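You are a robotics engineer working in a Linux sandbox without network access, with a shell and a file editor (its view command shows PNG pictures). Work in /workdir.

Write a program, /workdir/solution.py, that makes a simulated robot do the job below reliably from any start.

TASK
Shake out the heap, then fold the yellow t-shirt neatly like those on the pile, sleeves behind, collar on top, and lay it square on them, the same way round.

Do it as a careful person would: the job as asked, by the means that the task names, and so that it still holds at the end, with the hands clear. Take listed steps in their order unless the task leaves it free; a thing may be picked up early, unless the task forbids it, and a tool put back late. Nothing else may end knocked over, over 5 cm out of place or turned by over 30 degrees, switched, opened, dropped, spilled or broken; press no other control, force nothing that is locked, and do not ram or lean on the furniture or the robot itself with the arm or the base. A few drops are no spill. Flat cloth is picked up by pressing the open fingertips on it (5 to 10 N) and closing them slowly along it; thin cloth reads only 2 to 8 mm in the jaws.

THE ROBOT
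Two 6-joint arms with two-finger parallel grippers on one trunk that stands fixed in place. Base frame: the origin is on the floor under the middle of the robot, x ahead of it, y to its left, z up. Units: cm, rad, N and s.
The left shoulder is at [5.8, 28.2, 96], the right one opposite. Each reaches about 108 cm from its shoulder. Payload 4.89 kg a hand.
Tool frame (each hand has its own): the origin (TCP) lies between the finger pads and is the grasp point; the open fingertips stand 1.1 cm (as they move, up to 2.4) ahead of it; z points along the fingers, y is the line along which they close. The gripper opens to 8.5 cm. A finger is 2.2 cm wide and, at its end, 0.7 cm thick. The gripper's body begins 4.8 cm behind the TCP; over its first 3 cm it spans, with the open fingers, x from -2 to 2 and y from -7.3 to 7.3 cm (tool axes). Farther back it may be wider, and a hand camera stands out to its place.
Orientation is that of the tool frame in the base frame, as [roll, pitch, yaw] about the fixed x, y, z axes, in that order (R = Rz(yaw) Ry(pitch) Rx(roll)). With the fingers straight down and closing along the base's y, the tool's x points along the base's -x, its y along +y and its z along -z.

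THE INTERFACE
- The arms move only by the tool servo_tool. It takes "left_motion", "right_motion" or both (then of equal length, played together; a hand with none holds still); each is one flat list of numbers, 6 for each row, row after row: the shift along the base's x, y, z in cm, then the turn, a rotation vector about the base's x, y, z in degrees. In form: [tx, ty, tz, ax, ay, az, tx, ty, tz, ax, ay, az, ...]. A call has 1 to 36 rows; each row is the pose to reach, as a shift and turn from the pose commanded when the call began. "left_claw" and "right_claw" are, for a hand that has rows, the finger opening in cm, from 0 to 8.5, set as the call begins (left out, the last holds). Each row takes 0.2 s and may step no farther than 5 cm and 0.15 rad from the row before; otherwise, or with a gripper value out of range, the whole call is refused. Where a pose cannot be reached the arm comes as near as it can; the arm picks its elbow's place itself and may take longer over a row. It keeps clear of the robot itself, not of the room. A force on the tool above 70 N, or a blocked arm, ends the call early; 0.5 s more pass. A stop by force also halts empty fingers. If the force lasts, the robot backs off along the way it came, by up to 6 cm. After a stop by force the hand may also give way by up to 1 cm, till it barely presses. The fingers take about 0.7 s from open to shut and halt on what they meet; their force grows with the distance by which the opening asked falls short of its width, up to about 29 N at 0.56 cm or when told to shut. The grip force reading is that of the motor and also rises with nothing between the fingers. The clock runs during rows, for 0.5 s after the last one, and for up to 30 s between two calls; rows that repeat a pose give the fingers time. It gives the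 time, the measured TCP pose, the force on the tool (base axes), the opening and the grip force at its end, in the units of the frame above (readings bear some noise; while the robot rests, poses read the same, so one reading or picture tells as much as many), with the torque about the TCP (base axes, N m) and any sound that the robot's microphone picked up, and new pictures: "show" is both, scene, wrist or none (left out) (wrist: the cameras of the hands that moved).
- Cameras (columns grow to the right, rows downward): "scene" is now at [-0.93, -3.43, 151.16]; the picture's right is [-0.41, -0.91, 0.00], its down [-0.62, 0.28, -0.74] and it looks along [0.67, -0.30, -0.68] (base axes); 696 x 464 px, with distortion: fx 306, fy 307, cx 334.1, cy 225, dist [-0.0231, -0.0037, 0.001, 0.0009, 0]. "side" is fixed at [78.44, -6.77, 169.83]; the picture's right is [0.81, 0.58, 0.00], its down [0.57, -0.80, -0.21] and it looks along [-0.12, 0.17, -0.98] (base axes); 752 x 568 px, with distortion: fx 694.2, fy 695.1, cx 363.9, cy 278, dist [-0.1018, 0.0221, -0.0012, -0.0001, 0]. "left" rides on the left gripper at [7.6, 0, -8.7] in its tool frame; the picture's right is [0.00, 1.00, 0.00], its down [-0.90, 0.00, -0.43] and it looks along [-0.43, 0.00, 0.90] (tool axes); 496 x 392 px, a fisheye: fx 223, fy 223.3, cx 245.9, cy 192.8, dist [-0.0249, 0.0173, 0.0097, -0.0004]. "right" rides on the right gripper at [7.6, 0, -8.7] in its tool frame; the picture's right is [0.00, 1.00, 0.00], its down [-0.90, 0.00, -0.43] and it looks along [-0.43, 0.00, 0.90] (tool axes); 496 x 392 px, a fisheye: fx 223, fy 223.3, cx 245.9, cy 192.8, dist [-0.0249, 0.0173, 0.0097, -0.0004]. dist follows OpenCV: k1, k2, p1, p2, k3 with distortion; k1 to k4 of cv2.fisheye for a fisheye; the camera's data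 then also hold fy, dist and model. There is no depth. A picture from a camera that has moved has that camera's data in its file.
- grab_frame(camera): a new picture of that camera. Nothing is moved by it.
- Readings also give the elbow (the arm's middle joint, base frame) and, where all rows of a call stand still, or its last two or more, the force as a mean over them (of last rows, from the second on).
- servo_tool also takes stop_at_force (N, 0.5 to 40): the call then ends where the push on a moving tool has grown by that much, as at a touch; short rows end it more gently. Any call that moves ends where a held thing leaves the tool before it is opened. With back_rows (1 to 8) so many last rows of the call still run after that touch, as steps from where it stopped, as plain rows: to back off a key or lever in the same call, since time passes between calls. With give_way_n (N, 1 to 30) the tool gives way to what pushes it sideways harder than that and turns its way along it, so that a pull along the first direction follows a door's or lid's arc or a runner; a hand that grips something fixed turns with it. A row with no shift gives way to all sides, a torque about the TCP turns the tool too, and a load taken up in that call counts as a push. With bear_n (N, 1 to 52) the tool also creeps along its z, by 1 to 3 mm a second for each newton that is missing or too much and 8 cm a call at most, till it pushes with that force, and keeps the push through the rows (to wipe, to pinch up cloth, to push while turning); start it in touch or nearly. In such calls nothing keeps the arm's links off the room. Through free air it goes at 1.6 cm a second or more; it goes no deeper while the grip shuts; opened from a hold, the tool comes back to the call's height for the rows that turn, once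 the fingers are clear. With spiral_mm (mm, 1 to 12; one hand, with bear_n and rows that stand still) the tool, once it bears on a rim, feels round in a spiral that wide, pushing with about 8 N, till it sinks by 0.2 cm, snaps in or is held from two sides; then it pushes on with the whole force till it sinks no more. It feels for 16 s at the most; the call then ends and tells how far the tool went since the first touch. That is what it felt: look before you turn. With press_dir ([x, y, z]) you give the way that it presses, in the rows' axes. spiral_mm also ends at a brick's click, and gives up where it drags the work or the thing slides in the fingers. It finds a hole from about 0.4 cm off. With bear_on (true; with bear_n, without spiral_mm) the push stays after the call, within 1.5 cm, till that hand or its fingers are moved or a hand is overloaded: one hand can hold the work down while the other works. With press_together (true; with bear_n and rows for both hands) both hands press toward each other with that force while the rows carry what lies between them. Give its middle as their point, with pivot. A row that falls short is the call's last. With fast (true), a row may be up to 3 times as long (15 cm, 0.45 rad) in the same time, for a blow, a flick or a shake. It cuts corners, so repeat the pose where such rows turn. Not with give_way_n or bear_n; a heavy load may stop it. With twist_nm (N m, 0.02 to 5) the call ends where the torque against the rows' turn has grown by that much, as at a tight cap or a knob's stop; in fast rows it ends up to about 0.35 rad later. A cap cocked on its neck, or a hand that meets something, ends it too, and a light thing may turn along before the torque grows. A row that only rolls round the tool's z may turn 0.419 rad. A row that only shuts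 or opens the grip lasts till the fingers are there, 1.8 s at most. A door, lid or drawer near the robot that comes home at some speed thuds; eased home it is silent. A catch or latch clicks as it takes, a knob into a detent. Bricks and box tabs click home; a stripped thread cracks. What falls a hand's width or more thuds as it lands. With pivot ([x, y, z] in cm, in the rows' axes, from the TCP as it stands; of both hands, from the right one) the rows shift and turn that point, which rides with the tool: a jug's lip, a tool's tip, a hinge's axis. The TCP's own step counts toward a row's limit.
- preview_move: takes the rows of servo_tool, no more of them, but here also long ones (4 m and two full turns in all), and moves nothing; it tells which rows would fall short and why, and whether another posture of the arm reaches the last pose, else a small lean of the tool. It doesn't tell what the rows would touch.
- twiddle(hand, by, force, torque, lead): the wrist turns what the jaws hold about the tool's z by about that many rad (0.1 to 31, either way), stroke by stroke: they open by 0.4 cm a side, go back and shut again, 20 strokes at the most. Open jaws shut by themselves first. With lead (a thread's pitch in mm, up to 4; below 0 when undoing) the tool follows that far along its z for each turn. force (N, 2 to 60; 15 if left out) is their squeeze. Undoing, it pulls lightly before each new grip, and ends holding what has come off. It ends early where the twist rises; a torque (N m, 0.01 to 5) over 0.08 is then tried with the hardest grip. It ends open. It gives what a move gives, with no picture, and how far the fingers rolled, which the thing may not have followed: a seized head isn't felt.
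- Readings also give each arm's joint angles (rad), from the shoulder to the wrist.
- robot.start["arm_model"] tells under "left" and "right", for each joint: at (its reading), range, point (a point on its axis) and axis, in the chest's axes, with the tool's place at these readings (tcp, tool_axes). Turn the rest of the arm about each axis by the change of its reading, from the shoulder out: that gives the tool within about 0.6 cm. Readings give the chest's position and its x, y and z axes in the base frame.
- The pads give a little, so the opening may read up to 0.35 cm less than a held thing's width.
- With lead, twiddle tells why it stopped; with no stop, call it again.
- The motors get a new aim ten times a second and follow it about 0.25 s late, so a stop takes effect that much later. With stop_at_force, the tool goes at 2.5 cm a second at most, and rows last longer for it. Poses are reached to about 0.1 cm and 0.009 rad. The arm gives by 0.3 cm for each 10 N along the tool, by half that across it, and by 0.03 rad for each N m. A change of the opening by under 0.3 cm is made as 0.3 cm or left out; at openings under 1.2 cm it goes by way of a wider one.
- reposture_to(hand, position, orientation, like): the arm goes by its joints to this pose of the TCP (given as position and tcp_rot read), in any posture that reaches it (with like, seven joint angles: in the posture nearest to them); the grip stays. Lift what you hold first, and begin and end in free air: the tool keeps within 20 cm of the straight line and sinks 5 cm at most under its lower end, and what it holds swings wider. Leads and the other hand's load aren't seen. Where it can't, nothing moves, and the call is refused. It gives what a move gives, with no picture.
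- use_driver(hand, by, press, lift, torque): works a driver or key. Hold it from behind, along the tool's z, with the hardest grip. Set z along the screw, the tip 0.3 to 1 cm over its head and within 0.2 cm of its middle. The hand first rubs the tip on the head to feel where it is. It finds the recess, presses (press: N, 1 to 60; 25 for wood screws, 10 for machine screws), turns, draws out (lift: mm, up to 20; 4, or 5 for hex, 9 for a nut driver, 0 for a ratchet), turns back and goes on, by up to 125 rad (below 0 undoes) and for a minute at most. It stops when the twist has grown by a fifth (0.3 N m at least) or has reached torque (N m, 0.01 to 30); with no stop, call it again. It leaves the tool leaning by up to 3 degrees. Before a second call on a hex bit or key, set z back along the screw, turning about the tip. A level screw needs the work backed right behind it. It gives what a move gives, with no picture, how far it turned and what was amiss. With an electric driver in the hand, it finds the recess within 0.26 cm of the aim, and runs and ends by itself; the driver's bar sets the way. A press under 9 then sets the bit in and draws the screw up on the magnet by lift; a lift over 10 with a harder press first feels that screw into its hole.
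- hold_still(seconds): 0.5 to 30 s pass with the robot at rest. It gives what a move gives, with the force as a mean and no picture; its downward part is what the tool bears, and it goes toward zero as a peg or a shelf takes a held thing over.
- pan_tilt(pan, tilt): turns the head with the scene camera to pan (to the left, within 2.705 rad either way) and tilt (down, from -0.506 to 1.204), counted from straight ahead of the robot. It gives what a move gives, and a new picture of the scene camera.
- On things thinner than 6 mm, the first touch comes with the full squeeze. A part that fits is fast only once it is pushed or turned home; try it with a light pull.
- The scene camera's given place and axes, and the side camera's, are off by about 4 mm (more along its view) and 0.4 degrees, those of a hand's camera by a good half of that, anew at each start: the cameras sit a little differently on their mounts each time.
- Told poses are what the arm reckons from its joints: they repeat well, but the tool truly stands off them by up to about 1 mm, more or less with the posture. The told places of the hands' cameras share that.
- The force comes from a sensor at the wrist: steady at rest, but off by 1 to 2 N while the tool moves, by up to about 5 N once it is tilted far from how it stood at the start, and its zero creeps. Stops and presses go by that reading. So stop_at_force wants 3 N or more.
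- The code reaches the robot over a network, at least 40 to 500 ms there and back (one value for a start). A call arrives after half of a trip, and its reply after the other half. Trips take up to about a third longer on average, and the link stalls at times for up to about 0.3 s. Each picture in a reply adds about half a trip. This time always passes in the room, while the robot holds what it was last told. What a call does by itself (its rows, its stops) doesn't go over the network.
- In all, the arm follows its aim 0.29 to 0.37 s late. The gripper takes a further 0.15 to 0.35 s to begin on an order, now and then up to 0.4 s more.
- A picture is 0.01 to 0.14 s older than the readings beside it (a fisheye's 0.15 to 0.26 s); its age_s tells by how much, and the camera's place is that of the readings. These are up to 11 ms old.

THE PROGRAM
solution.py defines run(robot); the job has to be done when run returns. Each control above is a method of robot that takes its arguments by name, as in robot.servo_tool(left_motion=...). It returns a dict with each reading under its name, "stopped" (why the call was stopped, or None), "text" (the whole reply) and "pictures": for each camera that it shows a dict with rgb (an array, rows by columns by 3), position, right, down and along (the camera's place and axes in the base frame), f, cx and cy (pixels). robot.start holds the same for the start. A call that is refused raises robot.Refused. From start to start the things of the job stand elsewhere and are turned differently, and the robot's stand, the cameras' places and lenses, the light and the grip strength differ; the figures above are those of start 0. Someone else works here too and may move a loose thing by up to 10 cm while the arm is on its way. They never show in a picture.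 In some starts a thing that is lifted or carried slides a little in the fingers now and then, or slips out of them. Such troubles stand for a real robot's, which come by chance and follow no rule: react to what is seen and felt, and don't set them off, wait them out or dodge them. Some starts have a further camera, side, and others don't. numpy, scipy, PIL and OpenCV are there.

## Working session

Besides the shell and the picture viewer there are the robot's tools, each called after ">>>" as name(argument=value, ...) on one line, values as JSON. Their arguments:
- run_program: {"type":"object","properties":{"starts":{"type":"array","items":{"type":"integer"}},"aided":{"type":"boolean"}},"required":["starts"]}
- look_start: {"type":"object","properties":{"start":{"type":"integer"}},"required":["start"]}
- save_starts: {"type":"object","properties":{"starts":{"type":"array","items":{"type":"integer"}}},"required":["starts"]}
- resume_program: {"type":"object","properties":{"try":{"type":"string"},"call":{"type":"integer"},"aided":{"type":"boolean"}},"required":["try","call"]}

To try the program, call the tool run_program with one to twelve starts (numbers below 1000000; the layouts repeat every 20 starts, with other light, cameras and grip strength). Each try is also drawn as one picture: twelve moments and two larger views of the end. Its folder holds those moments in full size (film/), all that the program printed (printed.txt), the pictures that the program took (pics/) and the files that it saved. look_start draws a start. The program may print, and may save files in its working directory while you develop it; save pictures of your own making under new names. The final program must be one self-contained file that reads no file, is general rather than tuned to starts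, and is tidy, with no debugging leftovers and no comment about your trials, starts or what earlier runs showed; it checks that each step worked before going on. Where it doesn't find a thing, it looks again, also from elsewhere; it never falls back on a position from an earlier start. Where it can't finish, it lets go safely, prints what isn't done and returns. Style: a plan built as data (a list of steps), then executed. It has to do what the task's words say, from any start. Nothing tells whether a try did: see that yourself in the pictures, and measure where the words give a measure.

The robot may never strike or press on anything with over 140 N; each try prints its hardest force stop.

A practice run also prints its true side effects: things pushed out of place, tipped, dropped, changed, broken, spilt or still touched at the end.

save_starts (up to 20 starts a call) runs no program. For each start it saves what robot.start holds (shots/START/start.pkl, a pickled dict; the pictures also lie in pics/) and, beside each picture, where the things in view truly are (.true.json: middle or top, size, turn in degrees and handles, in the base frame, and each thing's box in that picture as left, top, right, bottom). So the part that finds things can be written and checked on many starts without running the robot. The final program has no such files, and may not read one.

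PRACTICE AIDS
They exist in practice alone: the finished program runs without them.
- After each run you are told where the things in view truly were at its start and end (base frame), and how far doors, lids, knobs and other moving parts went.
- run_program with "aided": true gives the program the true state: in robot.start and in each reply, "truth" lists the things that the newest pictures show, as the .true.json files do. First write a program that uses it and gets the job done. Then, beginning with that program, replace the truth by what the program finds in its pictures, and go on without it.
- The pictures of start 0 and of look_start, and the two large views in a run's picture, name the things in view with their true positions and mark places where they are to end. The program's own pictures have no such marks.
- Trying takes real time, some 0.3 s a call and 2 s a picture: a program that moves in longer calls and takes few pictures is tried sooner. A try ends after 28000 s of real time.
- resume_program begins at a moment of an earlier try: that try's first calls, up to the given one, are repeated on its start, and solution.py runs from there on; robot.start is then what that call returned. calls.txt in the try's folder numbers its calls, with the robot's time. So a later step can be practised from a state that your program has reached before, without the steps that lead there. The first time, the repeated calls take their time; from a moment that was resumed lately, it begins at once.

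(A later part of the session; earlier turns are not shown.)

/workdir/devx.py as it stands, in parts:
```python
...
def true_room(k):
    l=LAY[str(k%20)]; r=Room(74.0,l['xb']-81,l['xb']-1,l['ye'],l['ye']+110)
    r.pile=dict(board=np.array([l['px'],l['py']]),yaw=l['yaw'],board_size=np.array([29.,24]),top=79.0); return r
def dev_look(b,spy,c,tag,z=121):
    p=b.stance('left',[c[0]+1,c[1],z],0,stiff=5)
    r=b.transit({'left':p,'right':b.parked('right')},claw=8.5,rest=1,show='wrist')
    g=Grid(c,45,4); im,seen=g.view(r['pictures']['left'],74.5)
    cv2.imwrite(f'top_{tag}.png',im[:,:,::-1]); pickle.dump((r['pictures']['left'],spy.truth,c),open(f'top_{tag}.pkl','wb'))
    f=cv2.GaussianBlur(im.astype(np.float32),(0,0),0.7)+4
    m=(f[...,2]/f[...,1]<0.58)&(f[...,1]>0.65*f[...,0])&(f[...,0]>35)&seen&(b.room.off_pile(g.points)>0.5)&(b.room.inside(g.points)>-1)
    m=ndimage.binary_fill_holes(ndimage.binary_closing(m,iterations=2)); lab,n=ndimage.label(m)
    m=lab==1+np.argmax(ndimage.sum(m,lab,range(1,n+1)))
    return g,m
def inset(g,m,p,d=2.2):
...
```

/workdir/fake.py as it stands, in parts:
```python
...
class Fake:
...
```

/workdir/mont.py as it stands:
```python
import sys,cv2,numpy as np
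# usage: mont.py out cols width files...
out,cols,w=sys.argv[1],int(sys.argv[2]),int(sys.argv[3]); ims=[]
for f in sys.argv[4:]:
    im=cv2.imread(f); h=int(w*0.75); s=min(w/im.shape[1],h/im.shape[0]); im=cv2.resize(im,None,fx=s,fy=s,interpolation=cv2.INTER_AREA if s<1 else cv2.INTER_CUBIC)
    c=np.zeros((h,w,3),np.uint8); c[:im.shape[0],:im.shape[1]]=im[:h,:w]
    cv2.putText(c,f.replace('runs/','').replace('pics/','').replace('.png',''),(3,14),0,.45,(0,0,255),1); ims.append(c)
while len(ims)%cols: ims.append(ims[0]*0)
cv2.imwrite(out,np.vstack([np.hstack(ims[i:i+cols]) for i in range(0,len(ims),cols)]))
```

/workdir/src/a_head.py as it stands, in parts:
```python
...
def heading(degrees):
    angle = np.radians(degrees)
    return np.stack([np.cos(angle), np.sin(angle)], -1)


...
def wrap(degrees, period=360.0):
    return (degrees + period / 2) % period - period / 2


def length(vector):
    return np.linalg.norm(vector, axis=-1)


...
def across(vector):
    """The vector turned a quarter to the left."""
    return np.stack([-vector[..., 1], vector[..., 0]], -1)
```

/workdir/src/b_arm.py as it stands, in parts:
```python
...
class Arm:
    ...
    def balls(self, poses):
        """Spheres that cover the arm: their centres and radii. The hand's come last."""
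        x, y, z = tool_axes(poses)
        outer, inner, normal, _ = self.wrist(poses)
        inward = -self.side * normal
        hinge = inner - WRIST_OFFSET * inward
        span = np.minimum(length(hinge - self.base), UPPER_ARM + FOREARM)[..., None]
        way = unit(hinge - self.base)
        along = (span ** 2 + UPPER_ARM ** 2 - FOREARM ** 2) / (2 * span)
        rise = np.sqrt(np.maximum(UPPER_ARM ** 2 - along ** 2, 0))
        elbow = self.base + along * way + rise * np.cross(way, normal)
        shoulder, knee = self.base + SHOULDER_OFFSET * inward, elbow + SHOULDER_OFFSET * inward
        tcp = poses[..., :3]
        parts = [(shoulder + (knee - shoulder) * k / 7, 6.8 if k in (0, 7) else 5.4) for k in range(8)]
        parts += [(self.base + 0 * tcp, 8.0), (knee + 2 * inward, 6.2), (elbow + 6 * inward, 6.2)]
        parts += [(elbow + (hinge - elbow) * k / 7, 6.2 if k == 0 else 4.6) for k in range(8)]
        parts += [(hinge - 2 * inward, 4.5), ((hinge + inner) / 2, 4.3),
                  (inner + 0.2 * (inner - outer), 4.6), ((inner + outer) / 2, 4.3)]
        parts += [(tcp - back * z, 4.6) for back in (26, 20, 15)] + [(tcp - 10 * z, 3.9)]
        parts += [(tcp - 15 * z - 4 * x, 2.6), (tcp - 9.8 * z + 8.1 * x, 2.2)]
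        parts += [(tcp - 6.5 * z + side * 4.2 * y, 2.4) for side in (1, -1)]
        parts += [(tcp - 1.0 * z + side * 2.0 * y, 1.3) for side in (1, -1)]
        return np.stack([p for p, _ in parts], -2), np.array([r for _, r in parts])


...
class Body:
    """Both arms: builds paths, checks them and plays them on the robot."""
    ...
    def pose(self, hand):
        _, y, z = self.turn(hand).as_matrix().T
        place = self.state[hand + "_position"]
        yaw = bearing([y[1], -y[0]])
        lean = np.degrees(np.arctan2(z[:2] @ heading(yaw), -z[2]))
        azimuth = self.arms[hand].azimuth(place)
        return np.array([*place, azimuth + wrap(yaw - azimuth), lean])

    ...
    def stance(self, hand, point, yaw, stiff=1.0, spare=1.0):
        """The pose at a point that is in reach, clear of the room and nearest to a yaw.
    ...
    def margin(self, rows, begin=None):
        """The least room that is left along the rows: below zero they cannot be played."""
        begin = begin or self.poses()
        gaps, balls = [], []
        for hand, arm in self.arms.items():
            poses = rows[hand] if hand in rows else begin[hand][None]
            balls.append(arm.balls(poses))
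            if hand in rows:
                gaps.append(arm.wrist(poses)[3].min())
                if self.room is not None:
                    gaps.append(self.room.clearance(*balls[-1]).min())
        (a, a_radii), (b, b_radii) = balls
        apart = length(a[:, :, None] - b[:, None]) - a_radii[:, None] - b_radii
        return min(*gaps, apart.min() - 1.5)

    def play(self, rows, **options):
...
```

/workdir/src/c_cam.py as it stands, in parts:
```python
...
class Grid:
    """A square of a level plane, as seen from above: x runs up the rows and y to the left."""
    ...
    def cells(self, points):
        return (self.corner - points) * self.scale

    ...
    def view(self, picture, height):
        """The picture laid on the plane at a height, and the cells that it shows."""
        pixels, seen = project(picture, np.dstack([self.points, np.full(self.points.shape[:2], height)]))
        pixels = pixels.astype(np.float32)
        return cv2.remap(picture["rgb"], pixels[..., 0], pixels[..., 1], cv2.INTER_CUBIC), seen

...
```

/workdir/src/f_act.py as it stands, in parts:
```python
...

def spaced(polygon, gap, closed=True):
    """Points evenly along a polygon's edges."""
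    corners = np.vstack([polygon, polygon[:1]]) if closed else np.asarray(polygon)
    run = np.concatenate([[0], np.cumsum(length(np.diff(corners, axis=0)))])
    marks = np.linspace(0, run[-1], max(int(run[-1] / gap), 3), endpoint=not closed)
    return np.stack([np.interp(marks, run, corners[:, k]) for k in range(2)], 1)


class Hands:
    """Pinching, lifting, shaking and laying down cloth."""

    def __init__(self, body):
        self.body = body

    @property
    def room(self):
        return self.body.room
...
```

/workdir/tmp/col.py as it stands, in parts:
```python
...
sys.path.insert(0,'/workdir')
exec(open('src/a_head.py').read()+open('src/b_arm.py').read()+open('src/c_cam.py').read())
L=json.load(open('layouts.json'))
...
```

View /workdir/tmp/a.png

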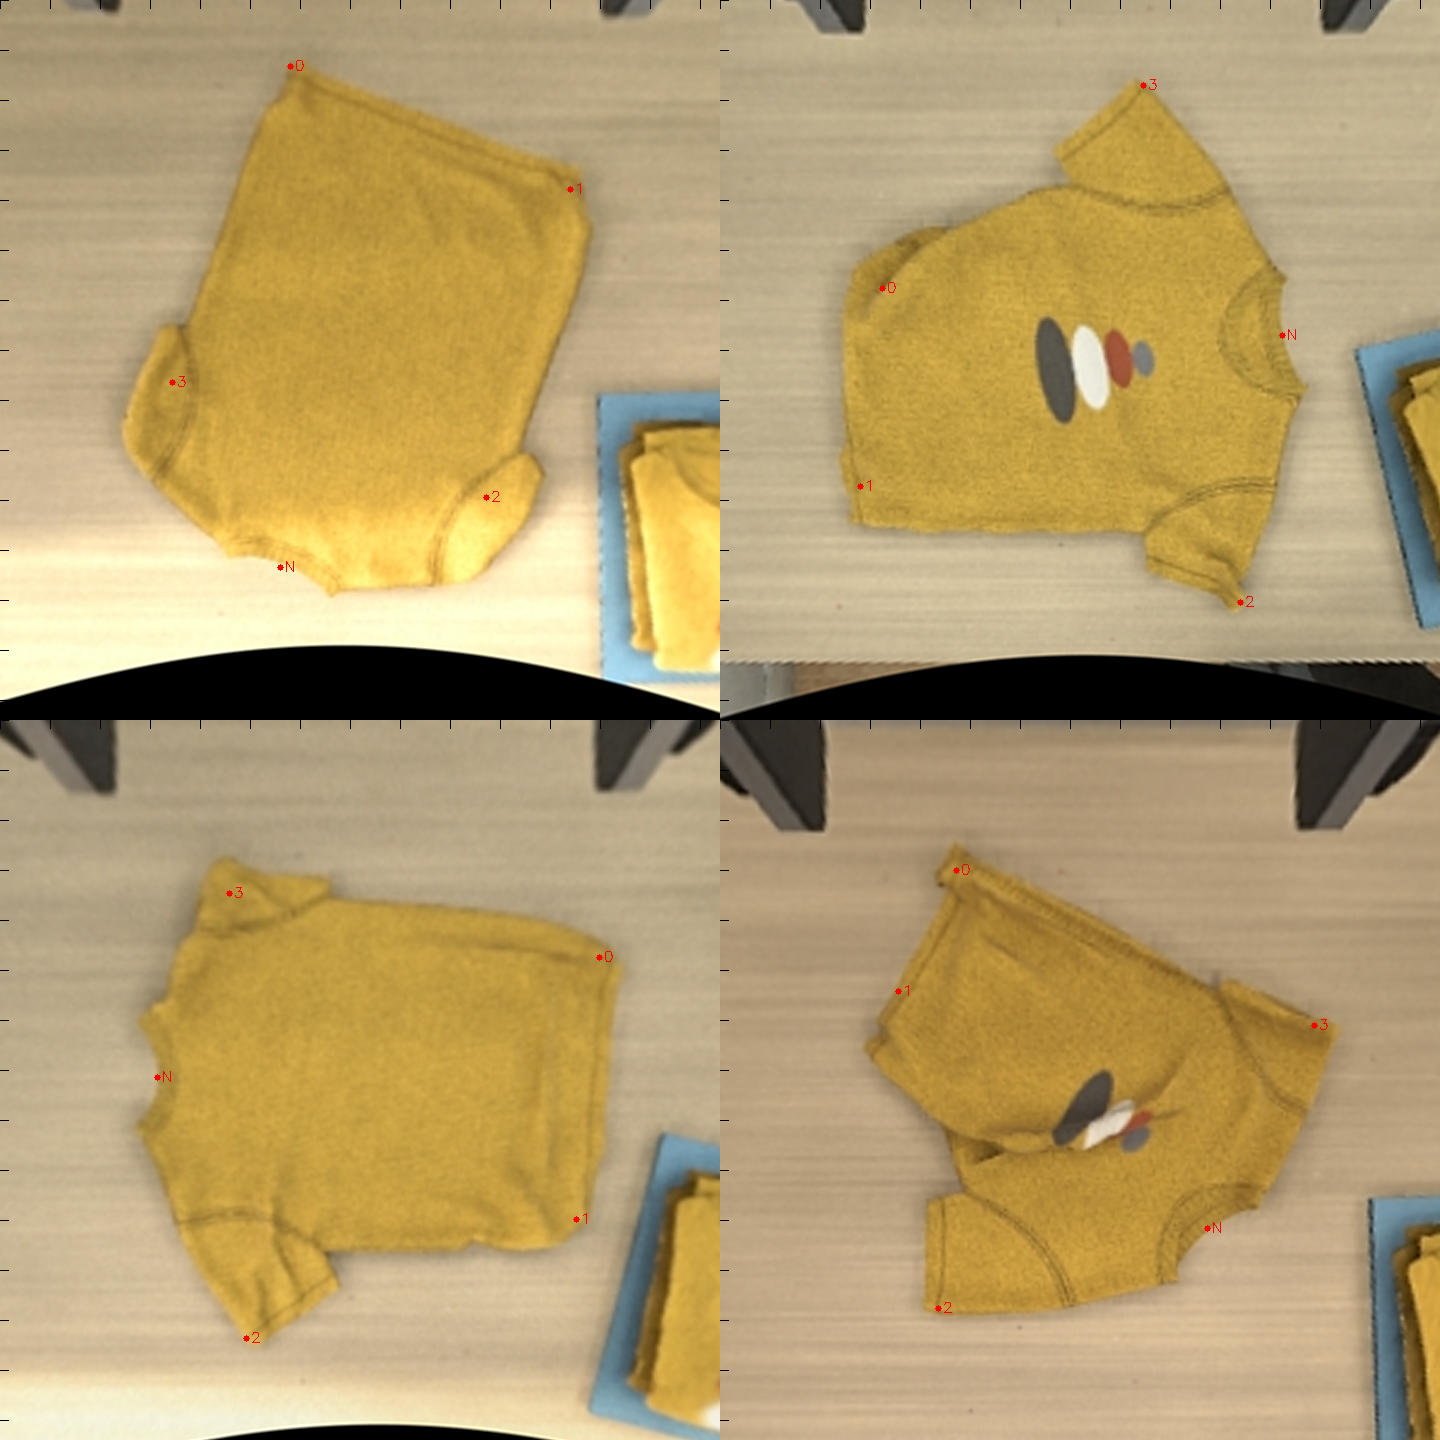

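```bash
cd /workdir; cat fake.py; ls runs/005_start100; tail -3 runs/005_start100/calls.txt | cut -c1-600; python3 - <<'E'
exec(open('/workdir/devx.py').read())
S=pickle.load(open('shots/0/start.pkl','rb'))
print(S['arm_model']['right']['range'])
E
grep -n "spread2" runs/005_start{100,137,123}/log.txt | tail -8; grep -A2 "^pair\|^ends" runs/005_start{100,137,123}/log.txt | cut -c1-330 | tail -30
```

```text
# kinematic stand-in for the robot, to check that the code runs
import pickle,json,numpy as np,sys,os
from scipy.spatial.transform import Rotation as Rot
class Fake:
    class Refused(Exception): pass
    def __init__(s,k):
        s.start=pickle.load(open(f'/workdir/shots/{k%20}/start.pkl','rb')); s.start['truth']=json.load(open(f'/workdir/shots/{k%20}/pics/000_side.true.json'))['things']; s.s=dict(s.start)
    def servo_tool(s,**kw):
        d=dict(s.s); n=0
        for h in ('left','right'):
            if h+'_motion' in kw:
                m=np.array(kw[h+'_motion']).reshape(-1,6); n=len(m); f=3 if kw.get('fast') else 1
                mm=np.vstack([np.zeros(6),m]); R=Rot.from_rotvec(mm[:,3:],degrees=True)
                assert n<=36 and np.linalg.norm(np.diff(mm[:,:3],axis=0),axis=1).max()<=5*f and (R[1:]*R[:-1].inv()).magnitude().max()<=0.15*f,(h,m.round(1))
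                if 'stop_at_force' in kw: m=m[:max(1,n//3)]
                d[h+'_position']=list(np.array(d[h+'_position'])+m[-1,:3]); d[h+'_tcp_rot']=list((Rot.from_rotvec(m[-1,3:],degrees=True)*Rot.from_euler('xyz',d[h+'_tcp_rot'])).as_euler('xyz'))
            if h+'_claw' in kw: d[h+'_width']=max(kw[h+'_claw'],0.4)
        d['t']=round(d['t']+n*.2+.8,1); d['text']='t: 0'; s.s=d; return d
    def __getattr__(s,n): return lambda **kw: s.s
calls.txt
core.py
film
film.png
log.txt
pics
printed.txt
solution.py
top_0.pkl
top_0.png
top_1.pkl
top_1.png
top_2.pkl
top_2.png
37 106.3 s servo_tool
38 107.2 s servo_tool
39 107.3 s grab_frame
[[-2.96706, 2.96706], [-1.65806, 1.95477], [0.0, 0.0], [0.03491, 2.86234], [-1.15192, 4.76475], [-2.96706, 2.96706], [-3.05433, 3.05433]]
runs/005_start100/log.txt:45:spread2 4.4133766757651625 (np.float64(4.4133766757651625), array([69., 55.]), np.float64(90.0), 1)
runs/005_start100/log.txt:77:spread2 7.358209290678488 (np.float64(7.358209290678488), array([47., 63.]), np.float64(60.0), -1)
runs/005_start137/log.txt:45:spread2 6.7594793938773226 (np.float64(6.7594793938773226), array([81.4, 49.8]), np.float64(75.0), 1)
runs/005_start137/log.txt:78:spread2 9.187776310327886 (np.float64(9.187776310327886), array([37.4, 55.8]), np.float64(75.0), -1)
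runs/005_start123/log.txt:45:spread2 2.63682134357623 (np.float64(2.63682134357623), array([90.4, 48.9]), np.float64(75.0), 1)
runs/005_start123/log.txt:78:spread2 6.444049186229103 (np.float64(6.444049186229103), array([42.4, 58.9]), np.float64(75.0), -1)
runs/005_start100/log.txt:ends 0.19686237325250153 {'left': array([91.84097212, 37.48399351, 76.9       , 65.36754664,  0.        ]), 'right': array([80.14426289, -1.10550192, 76.9       , 80.30718309,  0.        ])}
runs/005_start100/log.txt-spread 40.32322116258503 5.293995520347566 (np.float64(5.293995520347566), array([69., 55.]), np.float64(90.0), 1)
runs/005_start100/log.txt-#14 servo 14 {'left_claw': 4.0, 'right_claw': 4.0} w645 t41.6  |l [91.9, 37.5, 87.0] F[-0.3, 0.2, 0.4] w4.0 |r [80.1, -1.0, 86.9] F[0.3, 0.5, 0.4] w4.0
--
runs/005_start100/log.txt:pair 0 1 0.17402468153626566 [np.float64(185.7431938620117), np.float64(185.7431938620117)] {'left': array([39.27330095, 67.49701815, 76.9       , 95.74319386,  0.        ]), 'right': array([42.51367482, 36.53864013, 76.9       , 95.74319386,  0.        ])}
runs/005_start100/log.txt-spread 31.127498980182345 6.9523433131729195 (np.float64(6.9523433131729195), array([47., 61.]), np.float64(60.0), -1)
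runs/005_start100/log.txt-#27 servo 22 {'left_claw': 4.0, 'right_claw': 4.0} w1102 t78.5  |l [39.3, 67.5, 86.9] F[-0.3, 0.2, 0.5] w4.04 |r [42.5, 36.5, 86.9] F[-0.2, 0.7, 0.5] w4.0
--
runs/005_start137/log.txt:ends 0.1934513397201007 {'left': array([82.38345682, 60.65610295, 76.9       , 78.53620513,  0.        ]), 'right': array([71.79358653, 16.38049925, 76.9       , 54.22125782,  0.        ])}
runs/005_start137/log.txt-spread 45.52443777797759 8.288342917539495 (np.float64(8.288342917539495), array([81.4, 49.8]), np.float64(75.0), 1)
runs/005_start137/log.txt-#14 servo 18 {'left_claw': 4.0, 'right_claw': 4.0} w520 t45.8  |l [82.4, 60.7, 86.9] F[0.3, 0.1, 0.3] w4.0 |r [71.7, 16.4, 86.9] F[0.2, 0.4, 0.3] w4.04
--
runs/005_start137/log.txt:ends 0.14370343502270888 {'left': array([ 57.62757432,  51.5158759 ,  76.9       , -29.17956453,
runs/005_start137/log.txt-         0.        ]), 'right': array([76.30973422, 25.30375005, 76.9       , 77.66468718, 22.5       ])}
runs/005_start137/log.txt-spread 32.18848614610835 9.282200775558575 (np.float64(9.282200775558575), array([37.4, 55.8]), np.float64(75.0), -1)
--
runs/005_start123/log.txt:ends 0.19439225417525574 {'left': array([92.94283802, 49.55700284, 76.9       , 54.37865885,  0.        ]), 'right': array([81.33272431,  4.3132036 , 76.9       , 95.05111944,  0.        ])}
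runs/005_start123/log.txt-spread 46.709700388868896 4.471509134533247 (np.float64(4.471509134533247), array([58.4, 56.9]), np.float64(75.0), -1)
runs/005_start123/log.txt-#14 servo 16 {'left_claw': 4.0, 'right_claw': 4.0} w515 t46.9  |l [93.0, 49.5, 87.0] F[-0.2, -0.1, 0.2] w4.08 |r [81.4, 4.3, 86.9] F[-0.5, 0.0, 0.4] w4.04
--
runs/005_start123/log.txt:pair 0 1 -18.44534379947781 [np.float64(17.368395285449072), np.float64(17.368395285449072)] {'left': array([95.36550956, 70.44464873, 76.9       , 77.36839529, 17.5       ]), 'right': array([73.19644394, 63.01523738, 76.9       , 62.36839529, 52.5       ])}
runs/005_start123/log.txt:pair 1 2 0.18235009929152204 [np.float64(86.09145570554054), np.float64(86.09145570554054)] {'left': array([73.78515629, 64.13982892, 76.9       , -3.90854429,  0.        ]), 'right': array([71.73097614, 34.97311432, 76.9       , 26.09145571, 37.5       ])}
runs/005_start123/log.txt-spread 29.238961961333896 7.005207858988838 (np.float64(7.005207858988838), array([44.4, 56.9]), np.float64(67.5), -1)
runs/005_start123/log.txt-#27 servo 20 {'left_claw': 4.0, 'right_claw': 4.0} w895 t85.7  |l [73.8, 64.2, 86.9] F[0.0, -0.1, 0.6] w4.04 |r [71.7, 34.9, 87.0] F[0.1, 1.7, -1.1] w3.96
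--
runs/005_start123/log.txt:pair 1 2 0.19673894775339643 [np.float64(73.12062452546186), np.float64(73.12062452546186)] {'left': array([ 46.081448  ,  74.29235389,  76.9       , -16.87937547,
runs/005_start123/log.txt-         0.        ]), 'right': array([ 35.81595115,  40.15998548,  76.9       , -16.87937547,
runs/005_start123/log.txt-         0.        ])}
```

```bash
cd /workdir; cat > tmp/t2.py <<'E'
exec(open('/workdir/devx.py').read())
from fake import Fake
def gap(k,L,R):
    b=Body(Fake(k)); L=b.stance('left',L[:3],L[3],.8); R=b.stance('right',R[:3],R[3],.8)
    (a,ra),(c,rc)=b.arms['left'].balls(L),b.arms['right'].balls(R)
    D=length(a[:,None]-c[None])-ra[:,None]-rc; i,j=np.unravel_index(D.argmin(),D.shape)
    print(k,L.round(0),R.round(0),D.min().round(1),i,j,a[i].round(0),c[j].round(0))
gap(0,[55.5,77.5,82.5,60],[38.6,48.5,78.1,60])
gap(17,[41.9,73,82.6,-80],[33.9,38.4,80.9,27])
gap(17,[41.9,73,82.6,100],[33.9,38.4,80.9,27])
gap(3,[50.3,72.6,105.8,-17],[39.5,39.7,104.9,-17])
gap(11,[49.0, 64.4, 122.8,-22],[37.5, 36.8, 122.9,-8])
E
python3 tmp/t2.py; sed -n 62,80p runs/005_start137/log.txt | grep -v own | cut -c1-250
```

```text
0 [56. 78. 82. 60.  0.] [39. 48. 78. 60. 15.] 2.4 1 21 [ 18.  35. 101.] [30. 33. 98.]
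17 [ 42.  73.  83. -80.   0.] [34. 38. 81. 27.  0.] 1.5 0 28 [18. 35. 96.] [27. 35. 91.]
17 [ 42.  73.  83. 100.   0.] [34. 38. 81. 27.  0.] 1.5 0 28 [18. 35. 96.] [27. 35. 91.]
3 [ 50.  73. 106. -17.   0.] [ 40.  40. 105.  -2.  25.] -1.5 5 21 [ 18.  35. 126.] [ 24.  29. 125.]
11 [ 49.  64. 123. -22.   0.] [ 38.  37. 123.   7.  40.] -5.5 9 22 [ 16.  29. 138.] [ 20.  31. 140.]
         0.        ]), 'right': array([76.30973422, 25.30375005, 76.9       , 77.66468718, 22.5       ])}
spread 32.18848614610835 9.282200775558575 (np.float64(9.282200775558575), array([37.4, 55.8]), np.float64(75.0), -1)
#27 servo 20 {'left_claw': 4.0, 'right_claw': 4.0} w904 t88.5  |l [57.6, 51.6, 86.9] F[0.0, -0.1, 0.5] w4.0 |r [76.3, 25.3, 87.0] F[0.4, 0.0, 0.5] w3.96
#28 servo 3 {'left_claw': 4.0, 'right_claw': 4.0} w911 t90.0  |l [57.6, 51.4, 76.9] F[-0.2, 0.3, 0.2] w4.0 |r [76.3, 25.3, 76.9] F[0.4, 0.4, 0.7] w3.96
#29 servo 2 {'bear_n': 7.5} w928 t91.4  |l [57.6, 51.4, 76.5] F[-0.1, -0.1, 2.5] w4.0 |r [76.3, 25.3, 76.5] F[-1.2, -0.6, 4.8] w3.96
#30 servo 1 {'bear_n': 7.5, 'left_claw': 0.0, 'right_claw': 0.0} w970 t94.2  |l [57.7, 51.5, 76.6] F[0.9, 1.0, 7.3] w0.4 |r [76.4, 25.3, 76.7] F[-0.8, -2.2, 6.8] w0.36
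margin 0.969211016738015
#31 servo 15 {} w1030 t98.2  |l [61.5, 64.9, 124.7] F[-0.4, -0.4, 0.5] w0.36 |r [53.7, 35.8, 124.5] F[0.4, -0.9, -0.6] w0.36
#32 servo 34 {'stop_at_force': 3.5} w1060 t101.0 stopped in row 10 (right hand): the force on the tool changed by as much as was asked; the commanded pose now lies on the row's line, as far along as the tool got |l [62.4, 68.1, 124.7] F[-0.6, -3.0, 0
span 35.20677321694186
spread2 9.187776310327886 (np.float64(9.187776310327886), array([37.4, 55.8]), np.float64(75.0), -1)
#33 servo 1 {} w1075 t102.3  |l [62.2, 67.4, 124.9] F[-0.2, -0.9, 0.3] w0.36 |r [53.1, 33.3, 125.0] F[0.3, 0.3, -0.3] w0.36
```

```bash
cd /workdir; ls runs/005_start100/pics runs/005_start100/film; python3 mont.py tmp/a.png 2 800 runs/005_start100/pics/$(ls runs/005_start100/pics | grep scene.png | tail -1) runs/005_start137/pics/$(ls runs/005_start137/pics | grep scene.png | tail -1) runs/005_start100/film/$(ls runs/005_start100/film | tail -1) runs/005_start137/film/$(ls runs/005_start137/film | tail -1)
```

```text
runs/005_start100/film:
00_0s.png
01_6s.png
02_20s.png
03_27s.png
04_38s.png
05_50s.png
06_60s.png
07_73s.png
08_86s.png
09_93s.png
10_106s.png
11_107s.png

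runs/005_start100/pics:
000_left.json
000_left.png
000_right.json
000_right.png
000_scene.json
000_scene.png
000_side.json
000_side.png
001_scene.json
001_scene.png
002_left.json
002_left.png
002_right.json
002_right.png
018_left.json
018_left.png
018_right.json
018_right.png
031_scene.json
031_scene.png
036_left.json
036_left.png
036_right.json
036_right.png
049_scene.json
049_scene.png
054_scene.json
054_scene.png
```

View /workdir/tmp/a.png

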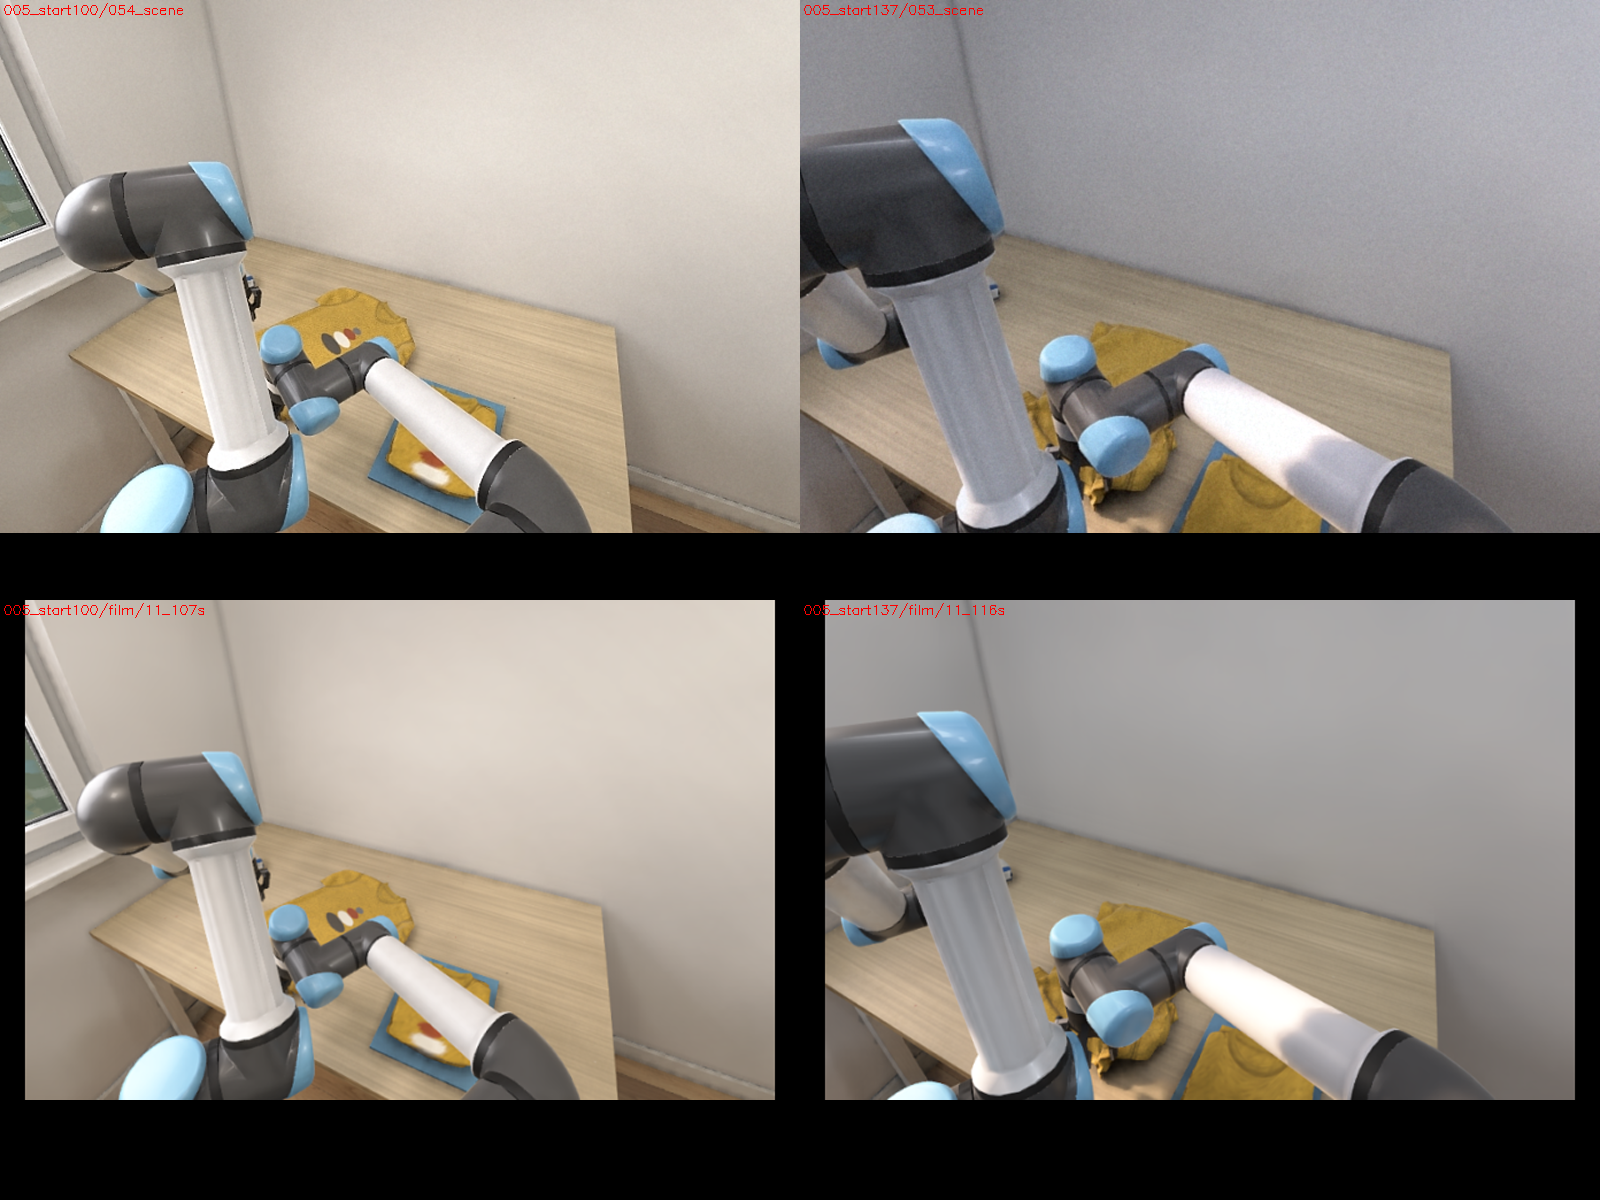

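```bash
cd /workdir; python3 - <<'E'
s=open('src/b_arm.py').read()
s=s.replace("6.8 if k in (0, 7) else 5.4","7.4 if k in (0, 7) else 5.8").replace("apart.min() - 1.5)","apart.min() - 2.5)")
open('src/b_arm.py','w').write(s)
E
cat > src/d_fit.py <<'E'

# ---------------------------------------------------------------- the shape of a t-shirt

# Half the outline of a t-shirt that lies flat: across from its middle, and up from its hem.
PATTERN = np.array([(0, 0), (17.6, 0), (17.6, 27.5), (21, 26.3), (26.3, 35), (14.6, 42.3), (6.5, 45.5),
                    (5.8, 46.5), (3, 45), (0, 44.6)])
HALF_WIDTH, SHIRT_LENGTH = PATTERN[1, 0], PATTERN[:, 1].max()


def spaced(polygon, gap, closed=True):
    """Points evenly along a polygon's edges."""
    corners = np.vstack([polygon, polygon[:1]]) if closed else np.asarray(polygon)
    run = np.concatenate([[0], np.cumsum(length(np.diff(corners, axis=0)))])
    marks = np.linspace(0, run[-1], max(int(run[-1] / gap), 3), endpoint=not closed)
    return np.stack([np.interp(marks, run, corners[:, k]) for k in range(2)], 1)


def mirrored(points):
    return np.vstack([points, points[::-1] * [-1, 1]])


class Frame:
    """Axes on the table: the second runs along a heading, the first to the right of that."""

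    def __init__(self, origin, yaw):
        self.origin, self.yaw = np.asarray(origin, float), yaw
        self.axes = np.array([-across(heading(yaw)), heading(yaw)])

    def out(self, points):
        return self.origin + np.asarray(points, float) @ self.axes

    def into(self, points):
        return (points - self.origin) @ self.axes.T


def fit_edges(grid, depth, edges, guesses, scale=0.7):
    """Of the frames that put some edges on a mask's outline the best, and each point's miss."""
    def misses(pose):
        return grid.at(depth, Frame(pose[:2], pose[2]).out(edges))

    fits = [optimize.least_squares(misses, guess, loss="cauchy", f_scale=scale, x_scale=[1, 1, 3],
                                   diff_step=1e-3, max_nfev=25) for guess in guesses]
    best = min(fits, key=lambda fit: fit.cost)
    return Frame(best.x[:2], wrap(best.x[2])), best.fun


def fit_shirt(grid, mask, whole):
    """Lays the pattern (or only its hem and lower sides) on a mask."""
    depth = grid.depth(mask).astype(np.float32)
    lower = spaced(np.array([(0.5, 0), (HALF_WIDTH, 0), (HALF_WIDTH, 24)]), 1.5, False)
    edges = mirrored(np.vstack([lower, spaced(PATTERN[5:], 1.0, False)]) if whole else lower)
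    inner = np.stack(np.meshgrid(np.arange(-14, 15, 7.0), np.arange(4, 41 if whole else 25, 6.0)), -1).reshape(-1, 2)
    centre = grid.points[mask].mean(0)
    shifts = np.stack(np.meshgrid(np.arange(-6, 7, 2.0), np.arange(-28, -13, 2.0)), -1).reshape(-1, 1, 2)
    trials = []
    for yaw in np.arange(0, 360, 6.0):
        frame = Frame(centre, yaw)
        cost = np.minimum(abs(grid.at(depth, frame.out(edges + shifts))), 3).mean(1)
        cost += np.clip(1 - grid.at(depth, frame.out(inner + shifts)), 0, 3).mean(1)
        trials.append((cost.min(), *frame.out(shifts[cost.argmin(), 0]), yaw))
    frame, misses = fit_edges(grid, depth, edges, [trial[1:] for trial in sorted(trials)[:5]])
    return frame, edges, misses
E
python3 - <<'E'
s=open('/workdir/src/f_act.py').read()
a=s.index('def spaced'); b=s.index('class Hands')
open('/workdir/src/f_act.py','w').write(s[:a]+s[b:])
E
cat > tmp/t3.py <<'E'
exec(open('/workdir/devx.py').read())
import glob
out=[]
for f in sorted(glob.glob('runs/005_*/top_[2345].pkl')):
    pic,tr,c=pickle.load(open(f,'rb')); k=int(f.split('start')[1][:3]); room=true_room(k)
    g=Grid(c,45,4); im,seen=g.view(pic,74.4); m=dev_mask(g,im,seen,room); im=im[:,:,::-1].copy()
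    t=time.time(); tx=[]
    for whole,col in ((True,(255,0,0)),(False,(0,0,255))):
        fr,ed,mis=fit_shirt(g,m,whole); tx.append(f'{(abs(mis)<1).mean():.2f}')
        for p,e in zip(fr.out(ed),mis):
            q=g.cells(p)[::-1]; cv2.circle(im,(int(q[0]),int(q[1])),2 if whole else 1,col,-1)
    cv2.putText(im,f"{k} {f[-5]} {' '.join(tx)} {m.sum()//16}",(35,50),0,0.55,(0,0,0),2); out.append(im[30:330,30:330])
print(time.time()-t)
while len(out)%6: out.append(0*out[0])
cv2.imwrite('tmp/a.png',np.vstack([np.hstack(out[i:i+6]) for i in range(0,len(out),6)]))
E
python3 - <<'E'
s=open('/workdir/devx.py').read()
a=s.index("    f=cv2.GaussianBlur"); b=s.index("    return g,m")
body=s[a:b].replace('b.room','room')
s=s[:a]+"    m=dev_mask(g,im,seen,b.room)\n"+s[b:]
s=s.replace("def dev_look","def dev_mask(g,im,seen,room):\n"+body+"    return m\ndef dev_look")
open('/workdir/devx.py','w').write(s)
E
python3 tmp/t3.py
```

```text
0.08495163917541504
```

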